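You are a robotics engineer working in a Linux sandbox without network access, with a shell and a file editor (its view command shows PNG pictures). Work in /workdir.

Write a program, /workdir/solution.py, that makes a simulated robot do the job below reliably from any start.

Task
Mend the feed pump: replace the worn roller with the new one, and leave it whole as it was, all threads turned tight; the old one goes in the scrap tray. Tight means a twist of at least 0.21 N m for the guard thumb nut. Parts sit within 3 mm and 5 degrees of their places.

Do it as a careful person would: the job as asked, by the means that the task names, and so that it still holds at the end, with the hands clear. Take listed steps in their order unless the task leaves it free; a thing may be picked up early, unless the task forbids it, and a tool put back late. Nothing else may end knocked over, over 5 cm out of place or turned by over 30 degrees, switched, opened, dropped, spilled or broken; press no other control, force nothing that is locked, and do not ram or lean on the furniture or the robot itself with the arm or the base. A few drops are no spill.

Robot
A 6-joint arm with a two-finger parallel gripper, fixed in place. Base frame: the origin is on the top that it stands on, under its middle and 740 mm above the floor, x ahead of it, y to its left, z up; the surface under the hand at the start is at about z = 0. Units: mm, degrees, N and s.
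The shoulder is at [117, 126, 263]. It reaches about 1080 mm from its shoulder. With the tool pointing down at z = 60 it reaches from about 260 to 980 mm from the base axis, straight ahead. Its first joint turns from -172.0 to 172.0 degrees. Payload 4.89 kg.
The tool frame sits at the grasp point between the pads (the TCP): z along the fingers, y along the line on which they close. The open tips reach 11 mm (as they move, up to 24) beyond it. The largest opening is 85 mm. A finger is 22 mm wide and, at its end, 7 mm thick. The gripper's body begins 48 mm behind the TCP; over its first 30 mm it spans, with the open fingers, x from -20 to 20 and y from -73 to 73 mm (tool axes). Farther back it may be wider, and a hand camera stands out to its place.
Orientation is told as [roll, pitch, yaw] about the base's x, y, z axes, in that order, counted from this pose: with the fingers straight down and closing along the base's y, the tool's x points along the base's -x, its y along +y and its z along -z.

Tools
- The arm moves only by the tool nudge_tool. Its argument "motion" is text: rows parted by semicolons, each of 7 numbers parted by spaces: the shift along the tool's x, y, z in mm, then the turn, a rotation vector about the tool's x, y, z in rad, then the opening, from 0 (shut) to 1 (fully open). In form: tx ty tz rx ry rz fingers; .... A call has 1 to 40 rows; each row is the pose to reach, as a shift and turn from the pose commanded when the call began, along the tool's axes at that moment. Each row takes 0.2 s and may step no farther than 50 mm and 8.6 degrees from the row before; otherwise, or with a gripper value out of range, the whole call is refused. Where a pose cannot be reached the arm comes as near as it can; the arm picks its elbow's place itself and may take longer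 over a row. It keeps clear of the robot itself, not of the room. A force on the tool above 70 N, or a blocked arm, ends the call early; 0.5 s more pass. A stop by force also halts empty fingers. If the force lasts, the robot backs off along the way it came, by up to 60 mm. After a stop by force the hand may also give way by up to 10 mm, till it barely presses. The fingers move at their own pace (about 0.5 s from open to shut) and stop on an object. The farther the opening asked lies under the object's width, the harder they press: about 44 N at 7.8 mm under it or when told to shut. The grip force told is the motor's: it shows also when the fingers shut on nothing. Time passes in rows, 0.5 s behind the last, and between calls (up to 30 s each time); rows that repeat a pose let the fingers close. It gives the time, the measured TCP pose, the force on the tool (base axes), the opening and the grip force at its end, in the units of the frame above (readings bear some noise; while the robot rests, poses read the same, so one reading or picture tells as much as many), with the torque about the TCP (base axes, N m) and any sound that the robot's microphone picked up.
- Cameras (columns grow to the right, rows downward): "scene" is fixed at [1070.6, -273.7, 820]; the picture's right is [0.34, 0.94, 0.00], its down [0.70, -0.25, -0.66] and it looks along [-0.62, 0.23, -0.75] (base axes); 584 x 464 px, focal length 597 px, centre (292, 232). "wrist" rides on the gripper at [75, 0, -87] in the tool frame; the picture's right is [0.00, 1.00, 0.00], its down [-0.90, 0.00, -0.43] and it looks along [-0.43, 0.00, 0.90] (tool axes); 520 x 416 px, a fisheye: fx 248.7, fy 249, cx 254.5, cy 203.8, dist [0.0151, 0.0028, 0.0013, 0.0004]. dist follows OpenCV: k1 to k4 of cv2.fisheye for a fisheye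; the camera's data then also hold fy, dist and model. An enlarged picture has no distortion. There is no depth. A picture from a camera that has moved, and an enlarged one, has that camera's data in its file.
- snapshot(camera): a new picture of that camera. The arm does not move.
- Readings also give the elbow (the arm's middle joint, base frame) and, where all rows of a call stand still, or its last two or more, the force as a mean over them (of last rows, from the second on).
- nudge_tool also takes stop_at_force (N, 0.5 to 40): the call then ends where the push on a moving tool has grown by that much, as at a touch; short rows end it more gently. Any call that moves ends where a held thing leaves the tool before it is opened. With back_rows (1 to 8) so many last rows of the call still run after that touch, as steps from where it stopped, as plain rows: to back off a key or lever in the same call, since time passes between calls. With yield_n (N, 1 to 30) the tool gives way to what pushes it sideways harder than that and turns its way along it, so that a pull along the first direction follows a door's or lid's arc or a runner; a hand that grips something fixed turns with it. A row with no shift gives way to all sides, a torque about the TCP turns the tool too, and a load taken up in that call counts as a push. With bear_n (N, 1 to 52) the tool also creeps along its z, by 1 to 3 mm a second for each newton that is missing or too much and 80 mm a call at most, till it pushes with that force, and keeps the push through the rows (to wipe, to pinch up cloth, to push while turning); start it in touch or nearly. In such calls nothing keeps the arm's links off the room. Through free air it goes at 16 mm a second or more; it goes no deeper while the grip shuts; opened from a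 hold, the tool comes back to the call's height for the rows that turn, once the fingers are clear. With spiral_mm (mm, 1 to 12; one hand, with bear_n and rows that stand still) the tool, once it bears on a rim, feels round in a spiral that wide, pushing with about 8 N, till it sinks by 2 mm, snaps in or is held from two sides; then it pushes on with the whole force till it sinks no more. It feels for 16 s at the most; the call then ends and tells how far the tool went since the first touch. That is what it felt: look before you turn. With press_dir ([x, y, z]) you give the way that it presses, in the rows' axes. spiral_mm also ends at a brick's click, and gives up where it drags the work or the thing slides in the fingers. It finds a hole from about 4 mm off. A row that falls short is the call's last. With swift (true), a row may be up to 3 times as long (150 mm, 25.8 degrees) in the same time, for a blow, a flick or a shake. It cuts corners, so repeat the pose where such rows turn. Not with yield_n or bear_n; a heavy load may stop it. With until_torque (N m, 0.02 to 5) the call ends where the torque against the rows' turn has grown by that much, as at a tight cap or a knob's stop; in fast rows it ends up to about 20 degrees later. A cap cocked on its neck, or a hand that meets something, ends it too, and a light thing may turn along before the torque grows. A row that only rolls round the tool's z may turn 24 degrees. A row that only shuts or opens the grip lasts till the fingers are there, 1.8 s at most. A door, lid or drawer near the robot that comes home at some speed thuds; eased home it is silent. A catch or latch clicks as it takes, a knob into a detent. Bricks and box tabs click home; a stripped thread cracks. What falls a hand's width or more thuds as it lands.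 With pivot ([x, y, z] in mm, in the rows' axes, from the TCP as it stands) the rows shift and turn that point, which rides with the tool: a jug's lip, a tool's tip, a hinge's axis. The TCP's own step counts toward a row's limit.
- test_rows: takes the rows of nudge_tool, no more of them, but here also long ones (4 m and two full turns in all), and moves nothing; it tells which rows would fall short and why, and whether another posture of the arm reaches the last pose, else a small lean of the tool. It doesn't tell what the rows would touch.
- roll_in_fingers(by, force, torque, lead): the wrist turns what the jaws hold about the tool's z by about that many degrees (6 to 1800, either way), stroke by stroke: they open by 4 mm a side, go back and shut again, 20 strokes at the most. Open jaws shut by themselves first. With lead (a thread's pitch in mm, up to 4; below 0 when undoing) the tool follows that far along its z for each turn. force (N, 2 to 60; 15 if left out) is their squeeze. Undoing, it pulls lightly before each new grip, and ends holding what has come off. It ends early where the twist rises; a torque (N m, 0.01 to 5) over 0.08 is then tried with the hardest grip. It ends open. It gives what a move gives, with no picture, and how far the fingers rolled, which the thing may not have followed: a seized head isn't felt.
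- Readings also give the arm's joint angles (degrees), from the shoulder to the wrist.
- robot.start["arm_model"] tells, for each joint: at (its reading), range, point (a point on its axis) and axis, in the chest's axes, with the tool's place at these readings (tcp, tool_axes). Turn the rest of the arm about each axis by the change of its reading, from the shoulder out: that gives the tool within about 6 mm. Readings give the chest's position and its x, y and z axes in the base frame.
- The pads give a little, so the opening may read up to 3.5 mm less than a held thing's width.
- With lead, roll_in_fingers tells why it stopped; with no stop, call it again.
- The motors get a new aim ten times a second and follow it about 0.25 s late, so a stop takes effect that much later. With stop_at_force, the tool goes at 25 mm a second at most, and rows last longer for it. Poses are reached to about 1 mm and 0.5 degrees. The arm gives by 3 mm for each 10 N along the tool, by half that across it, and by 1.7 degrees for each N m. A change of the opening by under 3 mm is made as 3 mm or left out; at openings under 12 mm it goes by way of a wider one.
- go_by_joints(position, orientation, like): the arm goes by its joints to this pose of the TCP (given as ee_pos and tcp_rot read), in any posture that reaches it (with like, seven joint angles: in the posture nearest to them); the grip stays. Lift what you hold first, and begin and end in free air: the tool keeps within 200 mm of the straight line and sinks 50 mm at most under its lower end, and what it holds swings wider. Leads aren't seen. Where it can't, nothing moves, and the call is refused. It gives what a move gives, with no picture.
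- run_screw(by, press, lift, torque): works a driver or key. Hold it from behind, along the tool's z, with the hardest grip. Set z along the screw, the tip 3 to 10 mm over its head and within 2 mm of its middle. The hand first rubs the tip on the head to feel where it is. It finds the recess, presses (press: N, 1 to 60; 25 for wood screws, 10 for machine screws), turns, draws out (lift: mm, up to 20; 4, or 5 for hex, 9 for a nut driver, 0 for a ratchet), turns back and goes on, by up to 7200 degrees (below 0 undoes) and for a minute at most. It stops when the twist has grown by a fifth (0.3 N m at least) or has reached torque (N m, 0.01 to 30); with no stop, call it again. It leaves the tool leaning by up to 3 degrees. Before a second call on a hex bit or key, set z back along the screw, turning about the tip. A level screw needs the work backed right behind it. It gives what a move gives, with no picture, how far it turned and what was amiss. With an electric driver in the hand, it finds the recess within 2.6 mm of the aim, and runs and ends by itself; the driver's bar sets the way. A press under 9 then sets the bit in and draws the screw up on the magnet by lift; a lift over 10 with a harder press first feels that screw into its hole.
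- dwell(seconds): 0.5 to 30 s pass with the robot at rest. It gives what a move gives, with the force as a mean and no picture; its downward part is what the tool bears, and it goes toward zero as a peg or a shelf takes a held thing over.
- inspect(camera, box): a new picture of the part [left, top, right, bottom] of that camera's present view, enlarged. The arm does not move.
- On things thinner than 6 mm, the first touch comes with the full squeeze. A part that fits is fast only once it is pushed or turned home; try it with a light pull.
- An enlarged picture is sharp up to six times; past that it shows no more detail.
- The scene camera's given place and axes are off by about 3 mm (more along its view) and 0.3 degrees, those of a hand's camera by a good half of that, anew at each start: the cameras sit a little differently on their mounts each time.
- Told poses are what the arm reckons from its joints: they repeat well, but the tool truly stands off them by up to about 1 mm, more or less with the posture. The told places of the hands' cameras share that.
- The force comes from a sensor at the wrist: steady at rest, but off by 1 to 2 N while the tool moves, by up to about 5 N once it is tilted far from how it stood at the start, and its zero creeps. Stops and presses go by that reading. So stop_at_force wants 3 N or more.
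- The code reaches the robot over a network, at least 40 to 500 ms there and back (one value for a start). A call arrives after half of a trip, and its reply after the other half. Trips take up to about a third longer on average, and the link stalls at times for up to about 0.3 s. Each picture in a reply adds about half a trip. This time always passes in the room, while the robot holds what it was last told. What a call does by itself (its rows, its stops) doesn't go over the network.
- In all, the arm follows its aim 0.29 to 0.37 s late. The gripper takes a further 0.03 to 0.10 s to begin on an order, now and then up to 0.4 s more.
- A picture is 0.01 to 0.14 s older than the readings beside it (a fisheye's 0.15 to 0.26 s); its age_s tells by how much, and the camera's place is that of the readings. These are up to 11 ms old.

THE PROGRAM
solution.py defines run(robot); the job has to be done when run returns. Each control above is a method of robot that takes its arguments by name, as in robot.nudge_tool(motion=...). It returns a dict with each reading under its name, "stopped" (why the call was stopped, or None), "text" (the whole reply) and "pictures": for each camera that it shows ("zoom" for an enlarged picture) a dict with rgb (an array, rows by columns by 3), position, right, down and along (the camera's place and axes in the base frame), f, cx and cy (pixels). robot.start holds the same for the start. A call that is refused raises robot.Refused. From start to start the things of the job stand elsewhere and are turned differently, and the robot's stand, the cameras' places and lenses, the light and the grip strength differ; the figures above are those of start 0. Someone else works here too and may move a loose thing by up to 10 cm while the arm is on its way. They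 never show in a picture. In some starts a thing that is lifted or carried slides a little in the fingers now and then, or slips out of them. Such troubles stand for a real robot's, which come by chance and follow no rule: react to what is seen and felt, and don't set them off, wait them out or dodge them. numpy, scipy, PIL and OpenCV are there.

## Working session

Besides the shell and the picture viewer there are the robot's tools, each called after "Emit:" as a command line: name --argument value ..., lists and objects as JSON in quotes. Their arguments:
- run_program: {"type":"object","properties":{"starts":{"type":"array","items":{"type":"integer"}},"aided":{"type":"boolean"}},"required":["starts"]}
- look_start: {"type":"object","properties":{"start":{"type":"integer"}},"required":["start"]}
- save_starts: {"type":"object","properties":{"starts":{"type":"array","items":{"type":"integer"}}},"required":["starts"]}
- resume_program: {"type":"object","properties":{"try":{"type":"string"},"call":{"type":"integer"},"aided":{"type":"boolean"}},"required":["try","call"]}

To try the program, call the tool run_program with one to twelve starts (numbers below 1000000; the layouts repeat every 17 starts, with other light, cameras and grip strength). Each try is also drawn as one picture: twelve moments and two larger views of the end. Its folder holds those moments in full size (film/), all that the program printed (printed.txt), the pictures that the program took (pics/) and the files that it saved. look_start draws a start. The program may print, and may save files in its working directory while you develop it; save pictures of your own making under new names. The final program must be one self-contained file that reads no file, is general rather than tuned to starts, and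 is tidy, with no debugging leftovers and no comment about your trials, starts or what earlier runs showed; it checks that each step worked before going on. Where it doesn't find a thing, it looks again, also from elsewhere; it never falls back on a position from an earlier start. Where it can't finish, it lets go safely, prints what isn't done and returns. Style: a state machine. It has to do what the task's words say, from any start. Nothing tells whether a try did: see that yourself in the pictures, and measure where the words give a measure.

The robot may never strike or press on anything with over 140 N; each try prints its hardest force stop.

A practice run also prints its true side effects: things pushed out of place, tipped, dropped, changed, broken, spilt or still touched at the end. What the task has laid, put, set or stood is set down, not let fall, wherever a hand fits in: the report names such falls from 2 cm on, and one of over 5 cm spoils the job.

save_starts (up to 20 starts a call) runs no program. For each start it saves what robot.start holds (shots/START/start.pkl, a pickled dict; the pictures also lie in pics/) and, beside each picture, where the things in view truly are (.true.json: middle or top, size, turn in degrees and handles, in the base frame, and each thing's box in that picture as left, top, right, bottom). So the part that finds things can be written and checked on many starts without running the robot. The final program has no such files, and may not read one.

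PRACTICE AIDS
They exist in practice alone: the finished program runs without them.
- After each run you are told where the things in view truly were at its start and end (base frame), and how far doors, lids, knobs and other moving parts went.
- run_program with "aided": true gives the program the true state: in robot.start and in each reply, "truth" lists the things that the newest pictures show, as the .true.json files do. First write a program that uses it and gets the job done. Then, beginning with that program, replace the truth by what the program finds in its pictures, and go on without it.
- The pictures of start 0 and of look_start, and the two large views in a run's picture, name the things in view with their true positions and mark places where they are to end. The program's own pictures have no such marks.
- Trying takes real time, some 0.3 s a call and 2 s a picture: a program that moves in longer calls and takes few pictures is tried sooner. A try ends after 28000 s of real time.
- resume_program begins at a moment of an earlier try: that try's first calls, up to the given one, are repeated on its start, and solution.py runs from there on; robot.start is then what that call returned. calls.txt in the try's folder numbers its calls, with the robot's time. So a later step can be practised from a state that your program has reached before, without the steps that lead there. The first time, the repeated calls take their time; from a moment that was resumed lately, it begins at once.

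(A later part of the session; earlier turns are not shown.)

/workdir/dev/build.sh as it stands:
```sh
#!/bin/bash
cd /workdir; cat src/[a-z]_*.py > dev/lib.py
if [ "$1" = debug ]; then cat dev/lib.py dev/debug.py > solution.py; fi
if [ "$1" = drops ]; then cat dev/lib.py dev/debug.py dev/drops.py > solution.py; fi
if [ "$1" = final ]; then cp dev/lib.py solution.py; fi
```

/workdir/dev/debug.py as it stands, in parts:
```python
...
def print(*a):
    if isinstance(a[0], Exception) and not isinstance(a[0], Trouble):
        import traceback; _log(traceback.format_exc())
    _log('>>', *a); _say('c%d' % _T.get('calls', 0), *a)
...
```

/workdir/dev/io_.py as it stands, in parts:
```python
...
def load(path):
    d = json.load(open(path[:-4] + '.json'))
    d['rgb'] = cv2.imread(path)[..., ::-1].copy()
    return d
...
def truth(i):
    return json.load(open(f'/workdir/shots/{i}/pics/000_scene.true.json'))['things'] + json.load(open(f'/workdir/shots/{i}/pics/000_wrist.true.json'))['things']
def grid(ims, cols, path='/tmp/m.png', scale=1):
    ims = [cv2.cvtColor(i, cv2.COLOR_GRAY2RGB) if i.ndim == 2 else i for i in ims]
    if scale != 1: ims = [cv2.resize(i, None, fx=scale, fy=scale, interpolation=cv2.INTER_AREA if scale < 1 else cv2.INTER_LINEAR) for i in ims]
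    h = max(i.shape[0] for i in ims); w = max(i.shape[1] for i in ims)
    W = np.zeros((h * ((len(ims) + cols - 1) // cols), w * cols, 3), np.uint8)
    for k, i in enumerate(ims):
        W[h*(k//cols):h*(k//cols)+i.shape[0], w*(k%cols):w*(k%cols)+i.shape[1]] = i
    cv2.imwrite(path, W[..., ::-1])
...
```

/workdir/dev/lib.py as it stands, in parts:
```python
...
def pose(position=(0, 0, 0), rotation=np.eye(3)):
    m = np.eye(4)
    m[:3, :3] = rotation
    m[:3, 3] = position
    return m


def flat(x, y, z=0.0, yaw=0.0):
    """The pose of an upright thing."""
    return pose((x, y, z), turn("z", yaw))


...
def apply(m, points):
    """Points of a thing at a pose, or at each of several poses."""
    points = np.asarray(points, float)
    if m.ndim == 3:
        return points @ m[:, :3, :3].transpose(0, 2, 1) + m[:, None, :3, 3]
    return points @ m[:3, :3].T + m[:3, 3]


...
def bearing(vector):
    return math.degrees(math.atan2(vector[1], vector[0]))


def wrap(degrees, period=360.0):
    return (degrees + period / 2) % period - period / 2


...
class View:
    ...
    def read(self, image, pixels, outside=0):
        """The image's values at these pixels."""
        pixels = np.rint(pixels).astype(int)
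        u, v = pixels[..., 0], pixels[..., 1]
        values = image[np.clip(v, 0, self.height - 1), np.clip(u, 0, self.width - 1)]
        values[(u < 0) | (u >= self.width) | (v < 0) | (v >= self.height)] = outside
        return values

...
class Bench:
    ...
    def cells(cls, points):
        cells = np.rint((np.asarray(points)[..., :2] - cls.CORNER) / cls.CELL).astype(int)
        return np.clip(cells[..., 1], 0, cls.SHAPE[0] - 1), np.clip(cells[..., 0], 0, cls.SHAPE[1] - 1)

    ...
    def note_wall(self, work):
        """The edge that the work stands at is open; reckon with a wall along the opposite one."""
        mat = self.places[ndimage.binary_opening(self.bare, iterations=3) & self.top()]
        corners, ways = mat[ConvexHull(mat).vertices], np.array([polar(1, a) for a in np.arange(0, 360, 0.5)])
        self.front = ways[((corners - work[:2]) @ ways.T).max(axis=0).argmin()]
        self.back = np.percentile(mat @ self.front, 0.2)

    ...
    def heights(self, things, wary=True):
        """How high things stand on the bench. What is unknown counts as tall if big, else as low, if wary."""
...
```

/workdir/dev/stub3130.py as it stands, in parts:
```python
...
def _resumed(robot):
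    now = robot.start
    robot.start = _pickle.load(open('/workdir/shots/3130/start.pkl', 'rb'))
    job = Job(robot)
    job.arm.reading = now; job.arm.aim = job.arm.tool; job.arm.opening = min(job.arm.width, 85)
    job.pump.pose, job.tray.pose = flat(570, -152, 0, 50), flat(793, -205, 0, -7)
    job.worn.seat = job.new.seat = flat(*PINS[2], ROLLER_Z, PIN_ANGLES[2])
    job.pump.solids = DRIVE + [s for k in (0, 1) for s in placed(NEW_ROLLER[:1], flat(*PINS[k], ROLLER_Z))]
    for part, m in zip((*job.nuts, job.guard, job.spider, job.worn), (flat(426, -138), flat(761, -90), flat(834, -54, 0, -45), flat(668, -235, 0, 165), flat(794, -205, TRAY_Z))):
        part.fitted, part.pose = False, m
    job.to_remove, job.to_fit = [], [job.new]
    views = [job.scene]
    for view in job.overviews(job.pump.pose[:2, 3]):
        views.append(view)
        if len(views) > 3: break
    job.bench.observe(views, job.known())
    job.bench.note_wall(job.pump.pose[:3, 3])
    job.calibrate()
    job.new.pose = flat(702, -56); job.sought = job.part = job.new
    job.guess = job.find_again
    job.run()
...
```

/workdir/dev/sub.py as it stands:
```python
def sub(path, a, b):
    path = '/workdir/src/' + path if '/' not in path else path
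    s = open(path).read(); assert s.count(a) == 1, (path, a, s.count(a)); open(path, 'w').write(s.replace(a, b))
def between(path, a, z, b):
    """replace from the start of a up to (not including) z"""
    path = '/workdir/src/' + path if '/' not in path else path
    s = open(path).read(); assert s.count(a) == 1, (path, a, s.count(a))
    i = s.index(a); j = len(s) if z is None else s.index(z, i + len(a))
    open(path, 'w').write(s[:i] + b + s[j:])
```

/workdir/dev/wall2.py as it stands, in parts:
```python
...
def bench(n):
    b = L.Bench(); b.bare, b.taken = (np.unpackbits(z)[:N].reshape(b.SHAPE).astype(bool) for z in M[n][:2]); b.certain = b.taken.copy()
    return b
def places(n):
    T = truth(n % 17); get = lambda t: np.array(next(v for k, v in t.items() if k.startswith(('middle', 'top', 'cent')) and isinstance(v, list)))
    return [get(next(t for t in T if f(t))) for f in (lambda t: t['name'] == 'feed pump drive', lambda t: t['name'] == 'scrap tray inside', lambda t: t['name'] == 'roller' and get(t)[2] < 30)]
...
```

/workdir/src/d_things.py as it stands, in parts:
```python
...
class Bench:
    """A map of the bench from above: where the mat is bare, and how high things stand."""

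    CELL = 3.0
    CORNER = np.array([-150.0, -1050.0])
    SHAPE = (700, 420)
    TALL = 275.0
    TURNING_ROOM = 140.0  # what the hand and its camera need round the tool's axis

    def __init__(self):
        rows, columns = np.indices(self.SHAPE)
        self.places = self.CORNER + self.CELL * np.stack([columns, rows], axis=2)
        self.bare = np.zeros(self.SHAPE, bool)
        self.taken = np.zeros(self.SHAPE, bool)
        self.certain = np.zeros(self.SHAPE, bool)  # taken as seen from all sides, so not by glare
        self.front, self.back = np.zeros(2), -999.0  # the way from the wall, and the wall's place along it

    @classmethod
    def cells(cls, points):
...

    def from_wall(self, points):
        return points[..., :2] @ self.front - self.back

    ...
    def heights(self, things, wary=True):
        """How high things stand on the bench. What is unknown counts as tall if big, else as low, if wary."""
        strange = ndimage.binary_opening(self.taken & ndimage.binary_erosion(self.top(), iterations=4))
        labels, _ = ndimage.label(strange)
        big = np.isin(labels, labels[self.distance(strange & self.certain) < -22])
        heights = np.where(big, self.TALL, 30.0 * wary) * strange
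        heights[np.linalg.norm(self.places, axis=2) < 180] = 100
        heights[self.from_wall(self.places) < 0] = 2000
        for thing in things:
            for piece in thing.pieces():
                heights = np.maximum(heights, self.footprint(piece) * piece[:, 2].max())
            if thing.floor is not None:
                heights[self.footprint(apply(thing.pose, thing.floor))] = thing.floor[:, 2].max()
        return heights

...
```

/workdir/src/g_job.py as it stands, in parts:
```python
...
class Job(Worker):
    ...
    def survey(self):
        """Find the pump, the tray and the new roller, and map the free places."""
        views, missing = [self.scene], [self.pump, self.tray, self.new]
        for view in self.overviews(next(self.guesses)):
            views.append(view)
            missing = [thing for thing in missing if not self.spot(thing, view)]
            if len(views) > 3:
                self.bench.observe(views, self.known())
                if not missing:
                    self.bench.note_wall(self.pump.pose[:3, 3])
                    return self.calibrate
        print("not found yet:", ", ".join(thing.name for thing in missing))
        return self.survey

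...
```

```bash
cd /workdir/dev; cat wall2.py; cat io_.py; python3 - <<'E'
import pickle
m=pickle.load(open('maps.pkl','rb')); print(type(m), len(m)); 
k=list(m)[0] if isinstance(m,dict) else 0
print(list(m) if isinstance(m,dict) else '', type(m[k]), [getattr(x,'shape',x) for x in (m[k].values() if isinstance(m[k],dict) else m[k])])
E
```

```text
import pickle
from io_ import *
from scipy.spatial import ConvexHull
M = pickle.load(open('maps.pkl', 'rb')); N = np.prod(L.Bench.SHAPE)
def bench(n):
    b = L.Bench(); b.bare, b.taken = (np.unpackbits(z)[:N].reshape(b.SHAPE).astype(bool) for z in M[n][:2]); b.certain = b.taken.copy()
    return b
def places(n):
    T = truth(n % 17); get = lambda t: np.array(next(v for k, v in t.items() if k.startswith(('middle', 'top', 'cent')) and isinstance(v, list)))
    return [get(next(t for t in T if f(t))) for f in (lambda t: t['name'] == 'feed pump drive', lambda t: t['name'] == 'scrap tray inside', lambda t: t['name'] == 'roller' and get(t)[2] < 30)]
if __name__ == '__main__':
    ims = []
    for n in range(3090, 3107):
        b = bench(n); top = b.top(); im = np.zeros(b.SHAPE + (3,), np.uint8)
        im[b.taken] = (90, 90, 90); im[top] = (0, 60, 120); im[b.bare] = (0, 160, 0)
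        foot = np.zeros(2)
        for p, col in zip([*places(n), foot], [(0, 0, 255), (255, 0, 0), (255, 255, 255), (255, 255, 0)]):
            r, c = b.cells(p); cv2.circle(im, (int(c), int(r)), 8, col, -1)
        im = np.ascontiguousarray(im[::-1][130:660]); cv2.putText(im, str(n % 17), (5, 30), 0, 1, (255, 255, 255), 2); ims.append(im)
    grid(ims, 6, scale=0.55)
import json, glob, pickle, numpy as np, cv2
def load(path):
    d = json.load(open(path[:-4] + '.json'))
    d['rgb'] = cv2.imread(path)[..., ::-1].copy()
    return d
def start(i):
    return pickle.load(open(f'/workdir/shots/{i}/start.pkl', 'rb'))
def truth(i):
    return json.load(open(f'/workdir/shots/{i}/pics/000_scene.true.json'))['things'] + json.load(open(f'/workdir/shots/{i}/pics/000_wrist.true.json'))['things']
def grid(ims, cols, path='/tmp/m.png', scale=1):
    ims = [cv2.cvtColor(i, cv2.COLOR_GRAY2RGB) if i.ndim == 2 else i for i in ims]
    if scale != 1: ims = [cv2.resize(i, None, fx=scale, fy=scale, interpolation=cv2.INTER_AREA if scale < 1 else cv2.INTER_LINEAR) for i in ims]
    h = max(i.shape[0] for i in ims); w = max(i.shape[1] for i in ims)
    W = np.zeros((h * ((len(ims) + cols - 1) // cols), w * cols, 3), np.uint8)
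    for k, i in enumerate(ims):
        W[h*(k//cols):h*(k//cols)+i.shape[0], w*(k%cols):w*(k%cols)+i.shape[1]] = i
    cv2.imwrite(path, W[..., ::-1])
import lib as L
from scipy.spatial.transform import Rotation as Rot
def reading_of(p, opening):
    """tool pose from the wrist camera's told pose"""
    A = np.array([p['right'], p['down'], p['along']]).T
    s, c = 0.4305, 0.9026
    B = np.array([[0, 1, 0], [-c, 0, -s], [-s, 0, c]]).T
    R = A @ B.T
    t = np.array(p['position']) - R @ [75, 0, -87]
    return {'ee_pos': t, 'tcp_rot': Rot.from_matrix(R @ L.DOWN).as_euler('xyz', degrees=True), 'gripper_width': opening}
def view(path, opening=85, mount=np.zeros(6)):
    p = load(path)
    hand = p['position'][2] < 600
    return L.View(p, reading_of(p, opening), np.array([75,0,-87.]) if hand else None, mount)
def draw(v, solids, m, scale=1, reach=3):
    im = v.rgb.astype(np.uint8).copy()
    im[~v.clear] = im[~v.clear] * 0.7 + np.array([50, 0, 50])
    im = cv2.resize(im, None, fx=scale, fy=scale, interpolation=cv2.INTER_CUBIC)
    if solids is None: return im
    o = L.Outline(v, solids, m)
    if len(o.points):
        off, st = o.nearest_edges(reach)
        for p, d, s in zip(o.pixels, off, st):
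            col = (0, 255, 0) if abs(d) < 0.7 and s > 0.025 else (255, 255, 0) if abs(d) < 1.2 and s > .025 else (255, 0, 0)
            q = np.rint((p + .5) * scale - .5).astype(int)
            cv2.circle(im, tuple(q.tolist()), 1 if scale > 1 else 0, col, -1)
    return im
import os
class Run:
    """views of a debug run"""
    def __init__(s, d):
        s.d = d; s.dbg = pickle.load(open(d + '/dbg.pkl', 'rb')); s.meta = s.dbg['views']
        s.files = []
        for f in sorted(glob.glob(d + '/pics/*.png')):
            if f.endswith('scene.png') and '000_' in f: continue
            j = json.load(open(f[:-4] + '.json'))
            s.files.append((f, j))
        s.file = {}
        used = set()
        for n in sorted(s.meta):
            p = s.meta[n][0]
            for f, j in s.files:
                if f not in used and np.allclose(j['position'], p['position'], atol=1e-3) and abs(j['f'] - p['f']) < 1e-2 and abs(j['cx'] - p['cx']) < 1e-2 and np.allclose(j['along'], p['along'], atol=1e-4):
                    s.file[n] = f; used.add(f); break
    def view(s, n, mount=None):
        p, reading, on_hand, m, truth, state, in_hand = s.meta[n]
        p = dict(p); p['rgb'] = cv2.imread(s.file[n])[..., ::-1].copy()
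        if on_hand is True: on_hand = np.array([75, 0, -86.2])
        if on_hand is False: on_hand, m = None, np.zeros(6)
        v = L.View(p, reading, on_hand, m if mount is None else mount)
        v.truth, v.state, v.in_hand, v.n, v.reading = truth, state, in_hand, n, reading
        return v
class Fake:
    class Refused(Exception): pass
    def __init__(s, start): s.start = start
    def test_rows(s, motion): return {'text': 'every row is in reach'}
def thaw(R, call, layout):
    name, z = R.dbg['saves'][call]
    job = L.Job(Fake(start(layout)))
    by = {t.name: t for t in [job.pump, job.tray, *job.parts]}
    for n, d in z['things'].items():
        for k, v in d.items(): setattr(by[n], k, v)
    job.to_remove = [by[n] for n in z['remove']]; job.to_fit = [by[n] for n in z['fit']]
    job.part = by.get(z['part']); job.in_hand = z['in_hand']
    job.arm.aim, job.arm.opening, job.arm.mount = z['aim'], z['opening'], z['mount']
    n = np.prod(L.Bench.SHAPE)
    job.bench.bare = np.unpackbits(z['bare'])[:n].reshape(L.Bench.SHAPE).astype(bool)
    job.bench.taken = np.unpackbits(z['taken'])[:n].reshape(L.Bench.SHAPE).astype(bool)
    job.bench.certain = np.unpackbits(z.get('certain', z['taken']))[:n].reshape(L.Bench.SHAPE).astype(bool)
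    if job.worn.seat is not None:
        job.pump.solids = L.DRIVE + [s for p in L.PINS if np.linalg.norm(job.worn.seat[:2, 3] - p) > 1 for s in L.placed(L.NEW_ROLLER[:1], L.flat(*p, L.ROLLER_Z))]
    job.surveyed = True
    return job
def benchmap(job, but=None):
    h = job.bench.heights(job.known(but))
    im = np.zeros(h.shape + (3,), np.uint8)
    im[job.bench.bare] = (0, 110, 0); im[job.bench.taken] = (70, 70, 70)
    im[h > 0] = (200, 200, 0); im[h > 29] = (255, 120, 0); im[h > 50] = (0, 0, 255); im[h > 200] = (255, 0, 0)
    return np.ascontiguousarray(im[::-1][170:620, 60:400])
<class 'dict'> 32
[3090, 3091, 3092, 3093, 3094, 3095, 3096, 3097, 3098, 3099, 3100, 3101, 250777, 3102, 3103, 3104, 3105, 3106, 640019, 71234, 3107, 3108, 3109, 3110, 3111, 3112, 3113, 3114, 3115, 3116, 3117, 3118] <class 'tuple'> [(36750,), (36750,), 4]
```

```bash
cd /workdir/dev; cat > board.py <<'E'
from wall2 import *
def leaflet(n):
    return next(t for t in truth(n % 17) if 'leaflet' in t['name'])
def corners(t):
    m = L.flat(*t['centre'][:2], 0, t['yaw']); a, b = t['size'][0] / 2, t['size'][1] / 2
    return L.apply(m, [(-a, -b, 0), (a, -b, 0), (a, b, 0), (-a, b, 0)])
if __name__ == '__main__':
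    ims = []
    for n in range(3090, 3107):
        b = bench(n); P = places(n); b.note_wall(P[0]); h = b.heights([]); t = leaflet(n)
        loc = L.apply(np.linalg.inv(L.flat(*t['centre'][:2], 0, t['yaw'])), P[0])
        print(n % 17, t['size'], t['yaw'], 'pump in leaflet frame', loc.round(), 'front', round(L.wrap(L.bearing(b.front) - t['yaw'])))
        im = np.zeros(b.SHAPE + (3,), np.uint8)
        im[b.taken] = (60, 60, 60); im[b.bare] = (0, 110, 0)
        tall = (h > 0) & (h < 1000); im[tall] = cv2.applyColorMap((h * 0.9).clip(0, 255).astype(np.uint8), cv2.COLORMAP_JET)[..., ::-1][tall]
        c = np.column_stack(b.cells(corners(t))[::-1]).astype(np.int32)
        cv2.polylines(im, [c], True, (255, 255, 255), 1); cv2.line(im, tuple(c[0].tolist()), tuple(c[1].tolist()), (255, 0, 255), 1)
        r, c = b.cells(P[0]); cv2.circle(im, (int(c), int(r)), 8, (0, 0, 255), -1)
        r, c = b.cells(t['centre']); im = cv2.getRectSubPix(im, (300, 300), (float(c), float(r)))[::-1].copy()
        cv2.putText(im, str(n % 17), (5, 30), 0, 1, (255, 255, 255), 2); ims.append(im)
    grid(ims, 6)
E
python3 board.py
```

```text
Traceback (most recent call last):
  File "/workdir/dev/board.py", line 10, in <module>
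    b = bench(n); P = places(n); b.note_wall(P[0]); h = b.heights([]); t = leaflet(n)
                                                                           ~~~~~~~^^^
  File "/workdir/dev/board.py", line 3, in leaflet
    return next(t for t in truth(n % 17) if 'leaflet' in t['name'])
StopIteration
```

View /tmp/m.png

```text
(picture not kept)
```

```bash
cd /workdir/dev; python3 - <<'E'
s=open('board.py').read()
s=s.replace("return next(t for t in truth(n % 17) if 'leaflet' in t['name'])","return next((t for k in [n % 17] + [k for k in range(4000, 4060) if k % 17 == n % 17] for t in truth(k) if 'leaflet' in t['name']), dict(centre=[500, 0, 0], size=[1, 1, 1], yaw=0))")
open('board.py','w').write(s)
E
python3 board.py
```

```text
13 [420.0, 193.0, 265.0] 7.0 pump in leaflet frame [  -4. -340.   69.] front -97
14 [420.0, 193.0, 265.0] -5.0 pump in leaflet frame [ -75. -313.   69.] front -84
15 [420.0, 193.0, 265.0] -4.0 pump in leaflet frame [  -3. -332.   69.] front -86
16 [420.0, 193.0, 265.0] 11.0 pump in leaflet frame [-205. -222.   69.] front -101
0 [420.0, 193.0, 265.0] 13.0 pump in leaflet frame [-147. -254.   69.] front -103
1 [420.0, 193.0, 265.0] -43.0 pump in leaflet frame [  53. -283.   69.] front -92
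2 [420.0, 193.0, 265.0] 4.0 pump in leaflet frame [  38. -283.   69.] front -93
3 [420.0, 193.0, 265.0] 21.0 pump in leaflet frame [-281. -299.   69.] front -111
4 [1, 1, 1] 0 pump in leaflet frame [ -28. -157.   69.] front -90
5 [420.0, 193.0, 265.0] 4.0 pump in leaflet frame [ -75. -340.   69.] front -94
6 [420.0, 193.0, 265.0] -60.0 pump in leaflet frame [  32. -275.   69.] front -76
7 [420.0, 193.0, 265.0] -10.0 pump in leaflet frame [  45. -291.   69.] front -80
8 [420.0, 193.0, 265.0] -21.0 pump in leaflet frame [  85. -314.   69.] front -68
9 [420.0, 193.0, 265.0] 17.0 pump in leaflet frame [ -64. -275.   69.] front -107
10 [420.0, 193.0, 265.0] -43.0 pump in leaflet frame [ 137. -289.   69.] front -92
11 [420.0, 193.0, 265.0] 15.0 pump in leaflet frame [-116. -298.   69.] front -104
12 [420.0, 193.0, 265.0] 18.0 pump in leaflet frame [ -69. -274.   69.] front -108
```

View /tmp/m.png

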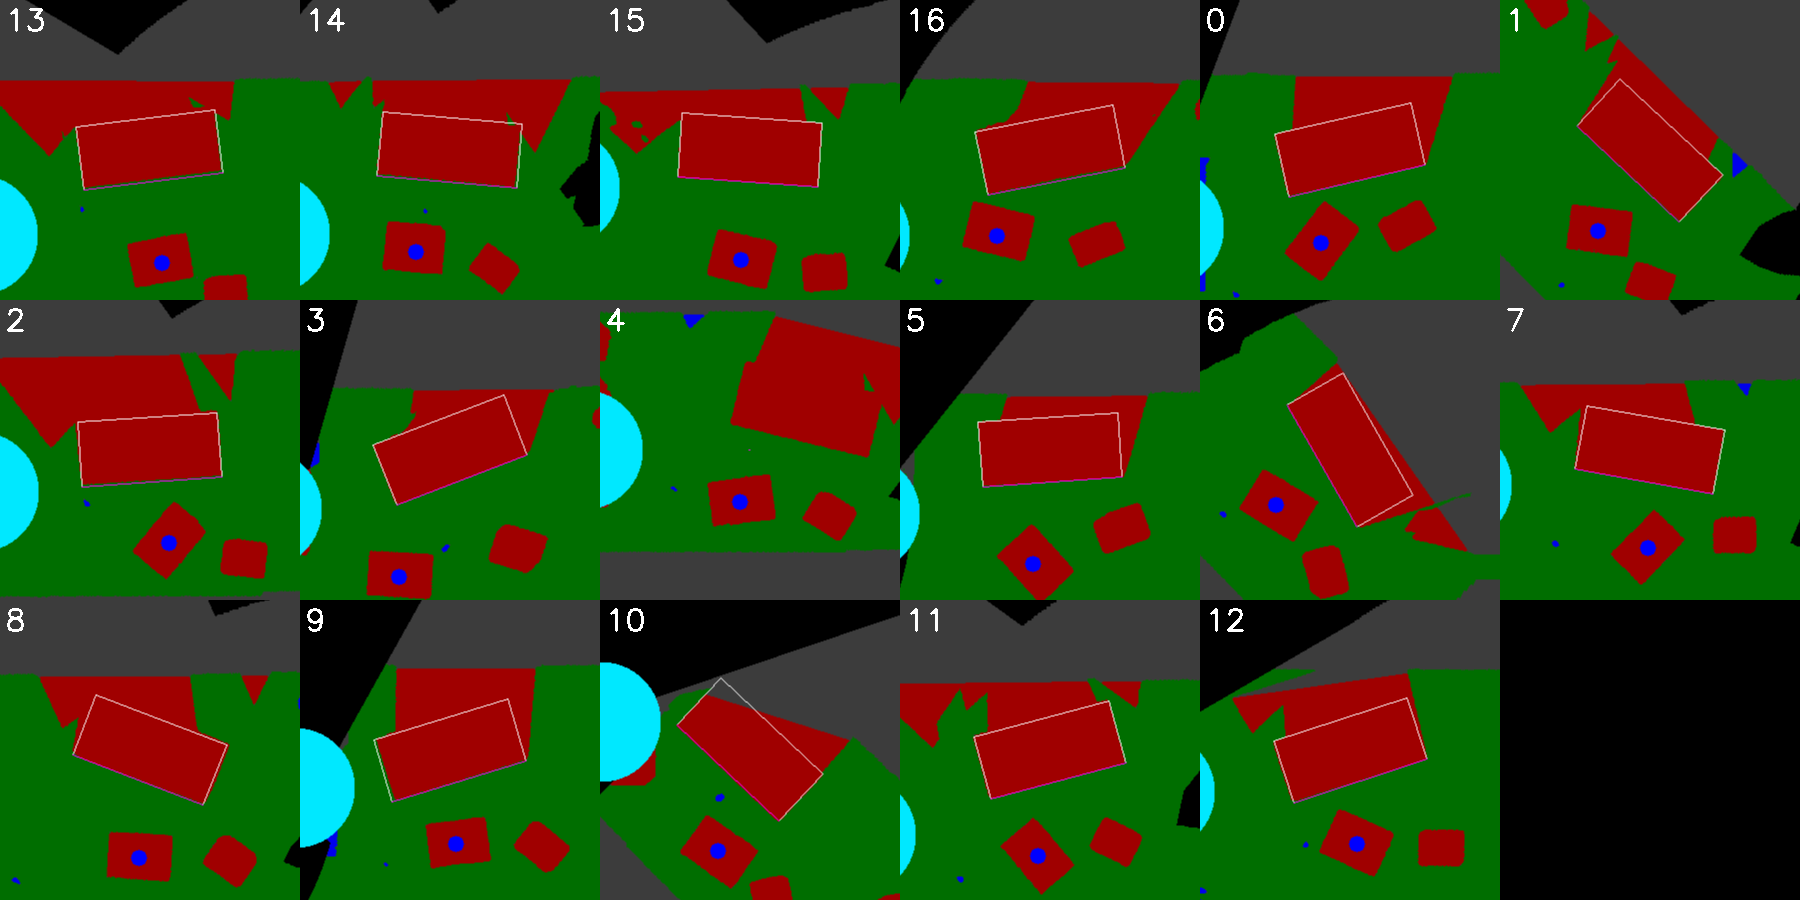

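```bash
cd /workdir/dev; PYTHONPATH=.:$PYTHONPATH python3 - <<'E'
from sub import *
f='d_things.py'
sub(f,'''    TURNING_ROOM = 140.0  # what the hand and its camera need round the tool's axis
''','''    TURNING_ROOM = 140.0  # what the hand and its camera need round the tool's axis
    LEAFLET_WIDTH, LEAFLET_SLOPE = 420.0, 1.45
''')
sub(f,'''        self.front, self.back = np.zeros(2), -999.0  # the way from the wall, and the wall's place along it
''','''        self.front, self.back = np.zeros(2), -999.0  # the way from the wall, and the wall's place along it
        self.slope = np.full(self.SHAPE, self.TALL)  # how high a big thing can be at each place
''')
sub(f,'''    def from_wall(self, points):
''','''    def note_leaflet(self, work):
        """Find the leaflet's foot, a straight edge that faces the work; the board leans back from there."""
        tall = (self.heights([]) == self.TALL).astype(np.uint8)
        for outline in cv2.findContours(tall, cv2.RETR_EXTERNAL, cv2.CHAIN_APPROX_SIMPLE)[0]:
            corners = self.CORNER + self.CELL * cv2.approxPolyDP(outline, 3, True)[:, 0]
            for a, b in zip(corners, np.roll(corners, -1, axis=0)):
                to_foot = np.linalg.inv(flat(*(a + b) / 2, 0, bearing(a - b)))
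                aside, behind, _ = apply(to_foot, work)
                if abs(math.dist(a, b) - self.LEAFLET_WIDTH) < 30 and -450 < behind < -80 and abs(aside) < 400:
                    aside, behind = np.moveaxis(self.places @ to_foot[:2, :2].T + to_foot[:2, 3], 2, 0)
                    board = (np.abs(aside) < self.LEAFLET_WIDTH / 2 + 20) & (behind > -12)
                    steps = 25 * np.ceil(self.LEAFLET_SLOPE * (behind + 12) / 25)
                    self.slope = np.where(board, np.minimum(steps, self.TALL), self.TALL)

    def from_wall(self, points):
''')
sub(f,'''        """How high things stand on the bench. What is unknown counts as tall if big, else as low, if wary."""
''','''        """How high things stand on the bench. If wary, small unknown things count too, and slopes as sheer."""
''')
sub(f,'''        heights = np.where(big, self.TALL, 30.0 * wary) * strange
''','''        heights = (np.where(big, self.TALL, 30.0) if wary else big * self.slope) * strange
''')
sub('g_job.py','''                    self.bench.note_wall(self.pump.pose[:3, 3])
''','''                    self.bench.note_wall(self.pump.pose[:3, 3])
                    self.bench.note_leaflet(self.pump.pose[:3, 3])
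''')
E
./build.sh; cat > board2.py <<'E'
from board import *
ims = []
for n in M:
    b = bench(n); P = places(n); b.note_wall(P[0]); b.note_leaflet(P[0]); h = b.heights([], wary=False); t = leaflet(n)
    loc = L.apply(np.linalg.inv(L.flat(*t['centre'][:2], 0, t['yaw'])), np.dstack([b.places, np.zeros(b.SHAPE)]))
    inside = (np.abs(loc[..., 0]) < 204) & (np.abs(loc[..., 1]) < 90)
    true = (loc[..., 1] + 96.5) * 265 / 185
    d = (h - np.minimum(true, 265))[inside & (h > 0) & (h < 1000)]
    print(n, n % 17, 'found' if (b.slope < b.TALL).any() else 'NOT FOUND', (d.min().round(), d.max().round()) if len(d) else None)
    im = np.zeros(b.SHAPE + (3,), np.uint8)
    im[b.taken] = (60, 60, 60); im[b.bare] = (0, 110, 0)
    tall = (h > 0) & (h < 1000); im[tall] = cv2.applyColorMap((h * 0.9).clip(0, 255).astype(np.uint8), cv2.COLORMAP_JET)[..., ::-1][tall]
    c = np.column_stack(b.cells(corners(t))[::-1]).astype(np.int32)
    cv2.polylines(im, [c], True, (255, 255, 255), 1)
    r, c = b.cells(t['centre']); im = cv2.getRectSubPix(im, (300, 300), (float(c), float(r)))[::-1].copy()
    cv2.putText(im, str(n % 17), (5, 30), 0, 1, (255, 255, 255), 2); ims.append(im)
grid(ims, 8, scale=0.7)
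E
python3 board2.py
```

```text
3090 13 found (np.float64(-2.0), np.float64(35.0))
3091 14 found (np.float64(4.0), np.float64(40.0))
3092 15 found (np.float64(9.0), np.float64(47.0))
3093 16 found (np.float64(6.0), np.float64(35.0))
3094 0 found (np.float64(6.0), np.float64(43.0))
3095 1 found (np.float64(10.0), np.float64(40.0))
3096 2 found (np.float64(5.0), np.float64(34.0))
3097 3 NOT FOUND (np.float64(10.0), np.float64(266.0))
3098 4 found (np.float64(-234.0), np.float64(261.0))
3099 5 found (np.float64(7.0), np.float64(45.0))
3100 6 found (np.float64(10.0), np.float64(46.0))
3101 7 found (np.float64(8.0), np.float64(43.0))
250777 10 found (np.float64(10.0), np.float64(39.0))
3102 8 NOT FOUND (np.float64(10.0), np.float64(266.0))
3103 9 found (np.float64(7.0), np.float64(40.0))
3104 10 found (np.float64(10.0), np.float64(48.0))
3105 11 found (np.float64(10.0), np.float64(40.0))
3106 12 found (np.float64(10.0), np.float64(40.0))
640019 3 found (np.float64(3.0), np.float64(40.0))
71234 4 found (np.float64(-229.0), np.float64(261.0))
3107 13 found (np.float64(3.0), np.float64(34.0))
3108 14 found (np.float64(1.0), np.float64(39.0))
3109 15 found (np.float64(10.0), np.float64(44.0))
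3110 16 found (np.float64(10.0), np.float64(41.0))
3111 0 found (np.float64(3.0), np.float64(45.0))
3112 1 found (np.float64(10.0), np.float64(45.0))
3113 2 found (np.float64(10.0), np.float64(42.0))
3114 3 found (np.float64(2.0), np.float64(40.0))
3115 4 found (np.float64(-229.0), np.float64(261.0))
3116 5 found (np.float64(3.0), np.float64(41.0))
3117 6 found (np.float64(10.0), np.float64(50.0))
3118 7 found (np.float64(10.0), np.float64(43.0))
```

View /tmp/m.png

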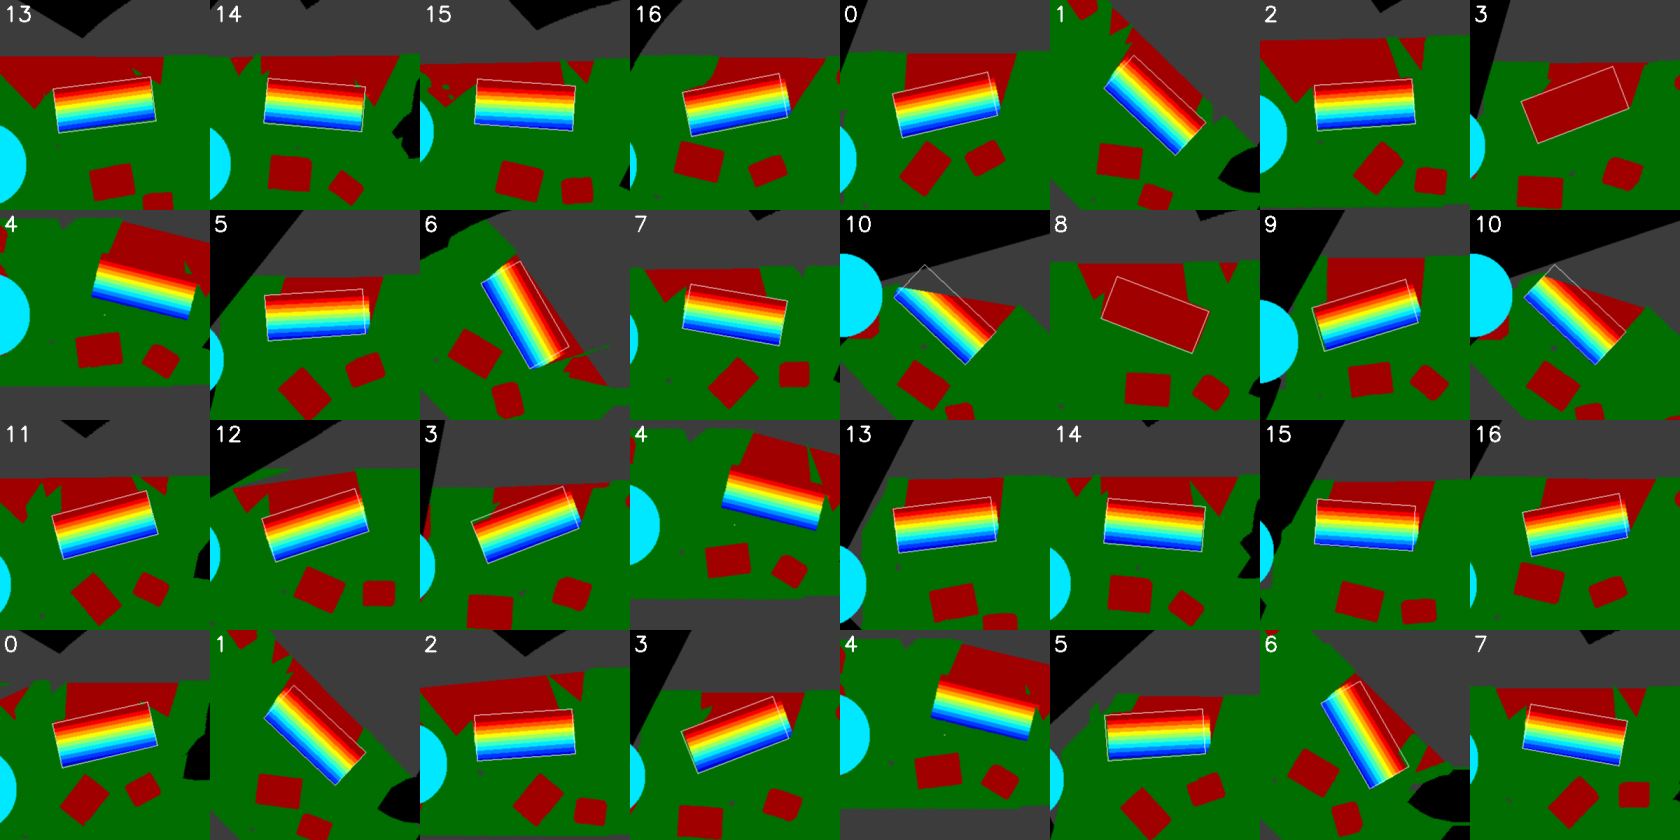

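```bash
cd /workdir/dev; python3 - <<'E'
from board import *
import math
for n in (3097, 3102):
    b = bench(n); P = places(n); b.note_wall(P[0])
    tall = (b.heights([]) == b.TALL).astype(np.uint8)
    print(corners(leaflet(n))[:2].round())
    for o in cv2.findContours(tall, cv2.RETR_EXTERNAL, cv2.CHAIN_APPROX_SIMPLE)[0]:
        if cv2.contourArea(o) > 6000:
            for eps in (3, 4, 5):
                c = b.CORNER + 3 * cv2.approxPolyDP(o, eps, True)[:, 0]
                print(eps, [(int(a[0]), int(a[1]), int(math.dist(a, d))) for a, d in zip(c, np.roll(c, -1, 0))])
E
```

```text
[[404.  12.   0.]
 [796. 162.   0.]]
3 [(399, 21, 179), (336, 189, 88), (417, 225, 77), (462, 288, 15), (447, 291, 64), (459, 354, 417), (876, 354, 20), (858, 345, 195), (789, 162, 379), (435, 24, 36)]
4 [(399, 21, 179), (336, 189, 88), (417, 225, 63), (459, 273, 81), (459, 354, 417), (876, 354, 20), (858, 345, 195), (789, 162, 414)]
5 [(399, 21, 179), (336, 189, 88), (417, 225, 63), (459, 273, 81), (459, 354, 417), (876, 354, 210), (789, 162, 414)]
[[410.  66.   0.]
 [802. -84.   0.]]
3 [(810, -72, 24), (786, -75, 389), (423, 66, 24), (411, 87, 91), (429, 177, 59), (375, 153, 157), (312, 297, 447), (759, 300, 164), (786, 138, 102), (879, 96, 181)]
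4 [(810, -72, 410), (423, 66, 24), (411, 87, 91), (429, 177, 59), (375, 153, 157), (312, 297, 447), (759, 300, 164), (786, 138, 102), (879, 96, 181)]
5 [(810, -72, 410), (423, 66, 111), (429, 177, 59), (375, 153, 157), (312, 297, 447), (759, 300, 164), (786, 138, 102), (879, 96, 181)]
```

```bash
cd /workdir/dev; PYTHONPATH=.:$PYTHONPATH python3 - <<'E'
from sub import *
f='d_things.py'
s=open('../src/'+f).read()
a=s.index("        tall = (self.heights([]) == self.TALL)"); b=s.index("    def from_wall(")
s=s[:a]+'''        tall = self.heights([]) == self.TALL
        for outline in cv2.findContours(tall.astype(np.uint8), cv2.RETR_EXTERNAL, cv2.CHAIN_APPROX_SIMPLE)[0]:
            corners = self.CORNER + self.CELL * cv2.approxPolyDP(outline, 4, True)[:, 0]
            for a, b in zip(corners, np.roll(corners, -1, axis=0)):
                to_foot = np.linalg.inv(flat(*(a + b) / 2, 0, bearing(a - b)))
                aside, behind, _ = apply(to_foot, work)
                if abs(math.dist(a, b) - self.LEAFLET_WIDTH) < 30 and abs(aside) < -2.5 * behind and behind > -450:
                    aside, behind = np.moveaxis(self.places @ to_foot[:2, :2].T + to_foot[:2, 3], 2, 0)
                    board = (np.abs(aside) < self.LEAFLET_WIDTH / 2 + 20) & (behind > -18)
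                    behind = np.maximum(behind - behind[board & tall].min() + 9, 1)
                    steps = 25 * np.ceil(self.LEAFLET_SLOPE * behind / 25)
                    self.slope = np.where(board, np.minimum(steps, self.TALL), self.TALL)

'''+s[b:]
open('../src/'+f,'w').write(s)
E
./build.sh; python3 board2.py | awk '{printf "%s; ", $0}' | sed 's/np.float64//g'; cd ..; sed -i 's/    job.bench.note_wall(job.pump.pose\[:3, 3\])/&\n    job.bench.note_leaflet(job.pump.pose[:3, 3]); _log("SLOPE", (job.bench.slope < 275).sum())/' dev/stub3130.py; dev/build.sh debug; cat dev/stub3130.py >> solution.py
```

```text
3090 13 found ((0.0), (37.0)); 3091 14 found ((4.0), (41.0)); 3092 15 found ((10.0), (50.0)); 3093 16 found ((9.0), (38.0)); 3094 0 found ((9.0), (47.0)); 3095 1 found ((10.0), (41.0)); 3096 2 found ((9.0), (37.0)); 3097 3 found ((10.0), (51.0)); 3098 4 found ((-234.0), (261.0)); 3099 5 found ((10.0), (49.0)); 3100 6 found ((10.0), (51.0)); 3101 7 found ((10.0), (51.0)); 250777 10 found ((10.0), (40.0)); 3102 8 found ((10.0), (50.0)); 3103 9 found ((10.0), (45.0)); 3104 10 found ((10.0), (48.0)); 3105 11 found ((10.0), (41.0)); 3106 12 found ((10.0), (41.0)); 640019 3 found ((10.0), (48.0)); 71234 4 found ((-229.0), (261.0)); 3107 13 found ((10.0), (42.0)); 3108 14 found ((8.0), (47.0)); 3109 15 found ((10.0), (46.0)); 3110 16 found ((10.0), (49.0)); 3111 0 found ((9.0), (52.0)); 3112 1 found ((10.0), (44.0)); 3113 2 found ((10.0), (46.0)); 3114 3 found ((10.0), (48.0)); 3115 4 found ((-229.0), (261.0)); 3116 5 found ((6.0), (43.0)); 3117 6 found ((10.0), (53.0)); 3118 7 found ((10.0), (48.0)); 
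```

Emit:
resume_program --try "050_start3130" --call 154

```text
start 3130: the program ran to its end; ended at 507 s after 86 calls; force stops 0; side effects: none; picture: runs/059_start3130/film.png
truly, at the start (base frame, mm): feed pump drive middle [570.0, -153.0, 69.0], turned 50.0 degrees; roller middle [554.0, -139.0, 73.0], turned 50.0 degrees; roller middle [567.0, -173.0, 73.0], turned 50.0 degrees; roller middle [326.0, -37.0, 13.0], turned 36.0 degrees; rotor spider middle [566.0, -149.0, 97.0], turned 50.0 degrees; rotor guard middle [570.0, -153.0, 125.0], turned 50.0 degrees; guard thumb nut middle [528.0, -203.0, 128.0], turned 50.0 degrees; guard thumb nut middle [612.0, -102.0, 128.0], turned 50.0 degrees; worn roller middle [590.0, -145.0, 73.0], turned 50.0 degrees; scrap tray inside top [793.0, -205.0, 4.0], turned -7.0 degrees; feed pump leaflet middle [512.0, 127.0, 133.0], turned 4.0 degrees
truly, at the end (base frame, mm): feed pump drive middle [570.0, -152.0, 69.0], turned 50.0 degrees; roller middle [554.0, -139.0, 73.0], turned 50.0 degrees; roller middle [566.0, -173.0, 73.0], turned 50.0 degrees; roller middle [590.0, -145.0, 73.0], turned 33.0 degrees; rotor spider middle [665.0, -239.0, 11.0], turned 165.0 degrees; rotor guard middle [834.0, -54.0, 13.0], turned -45.0 degrees; guard thumb nut middle [761.0, -90.0, 8.0], turned 152.0 degrees; guard thumb nut middle [426.0, -138.0, 8.0], turned -9.0 degrees; worn roller middle [794.0, -205.0, 17.0], turned 44.0 degrees; scrap tray inside top [793.0, -205.0, 4.0], turned -7.0 degrees; scrap tray middle [793.0, -205.0, 15.0], turned -7.0 degrees
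c86 The pump is mended.
```

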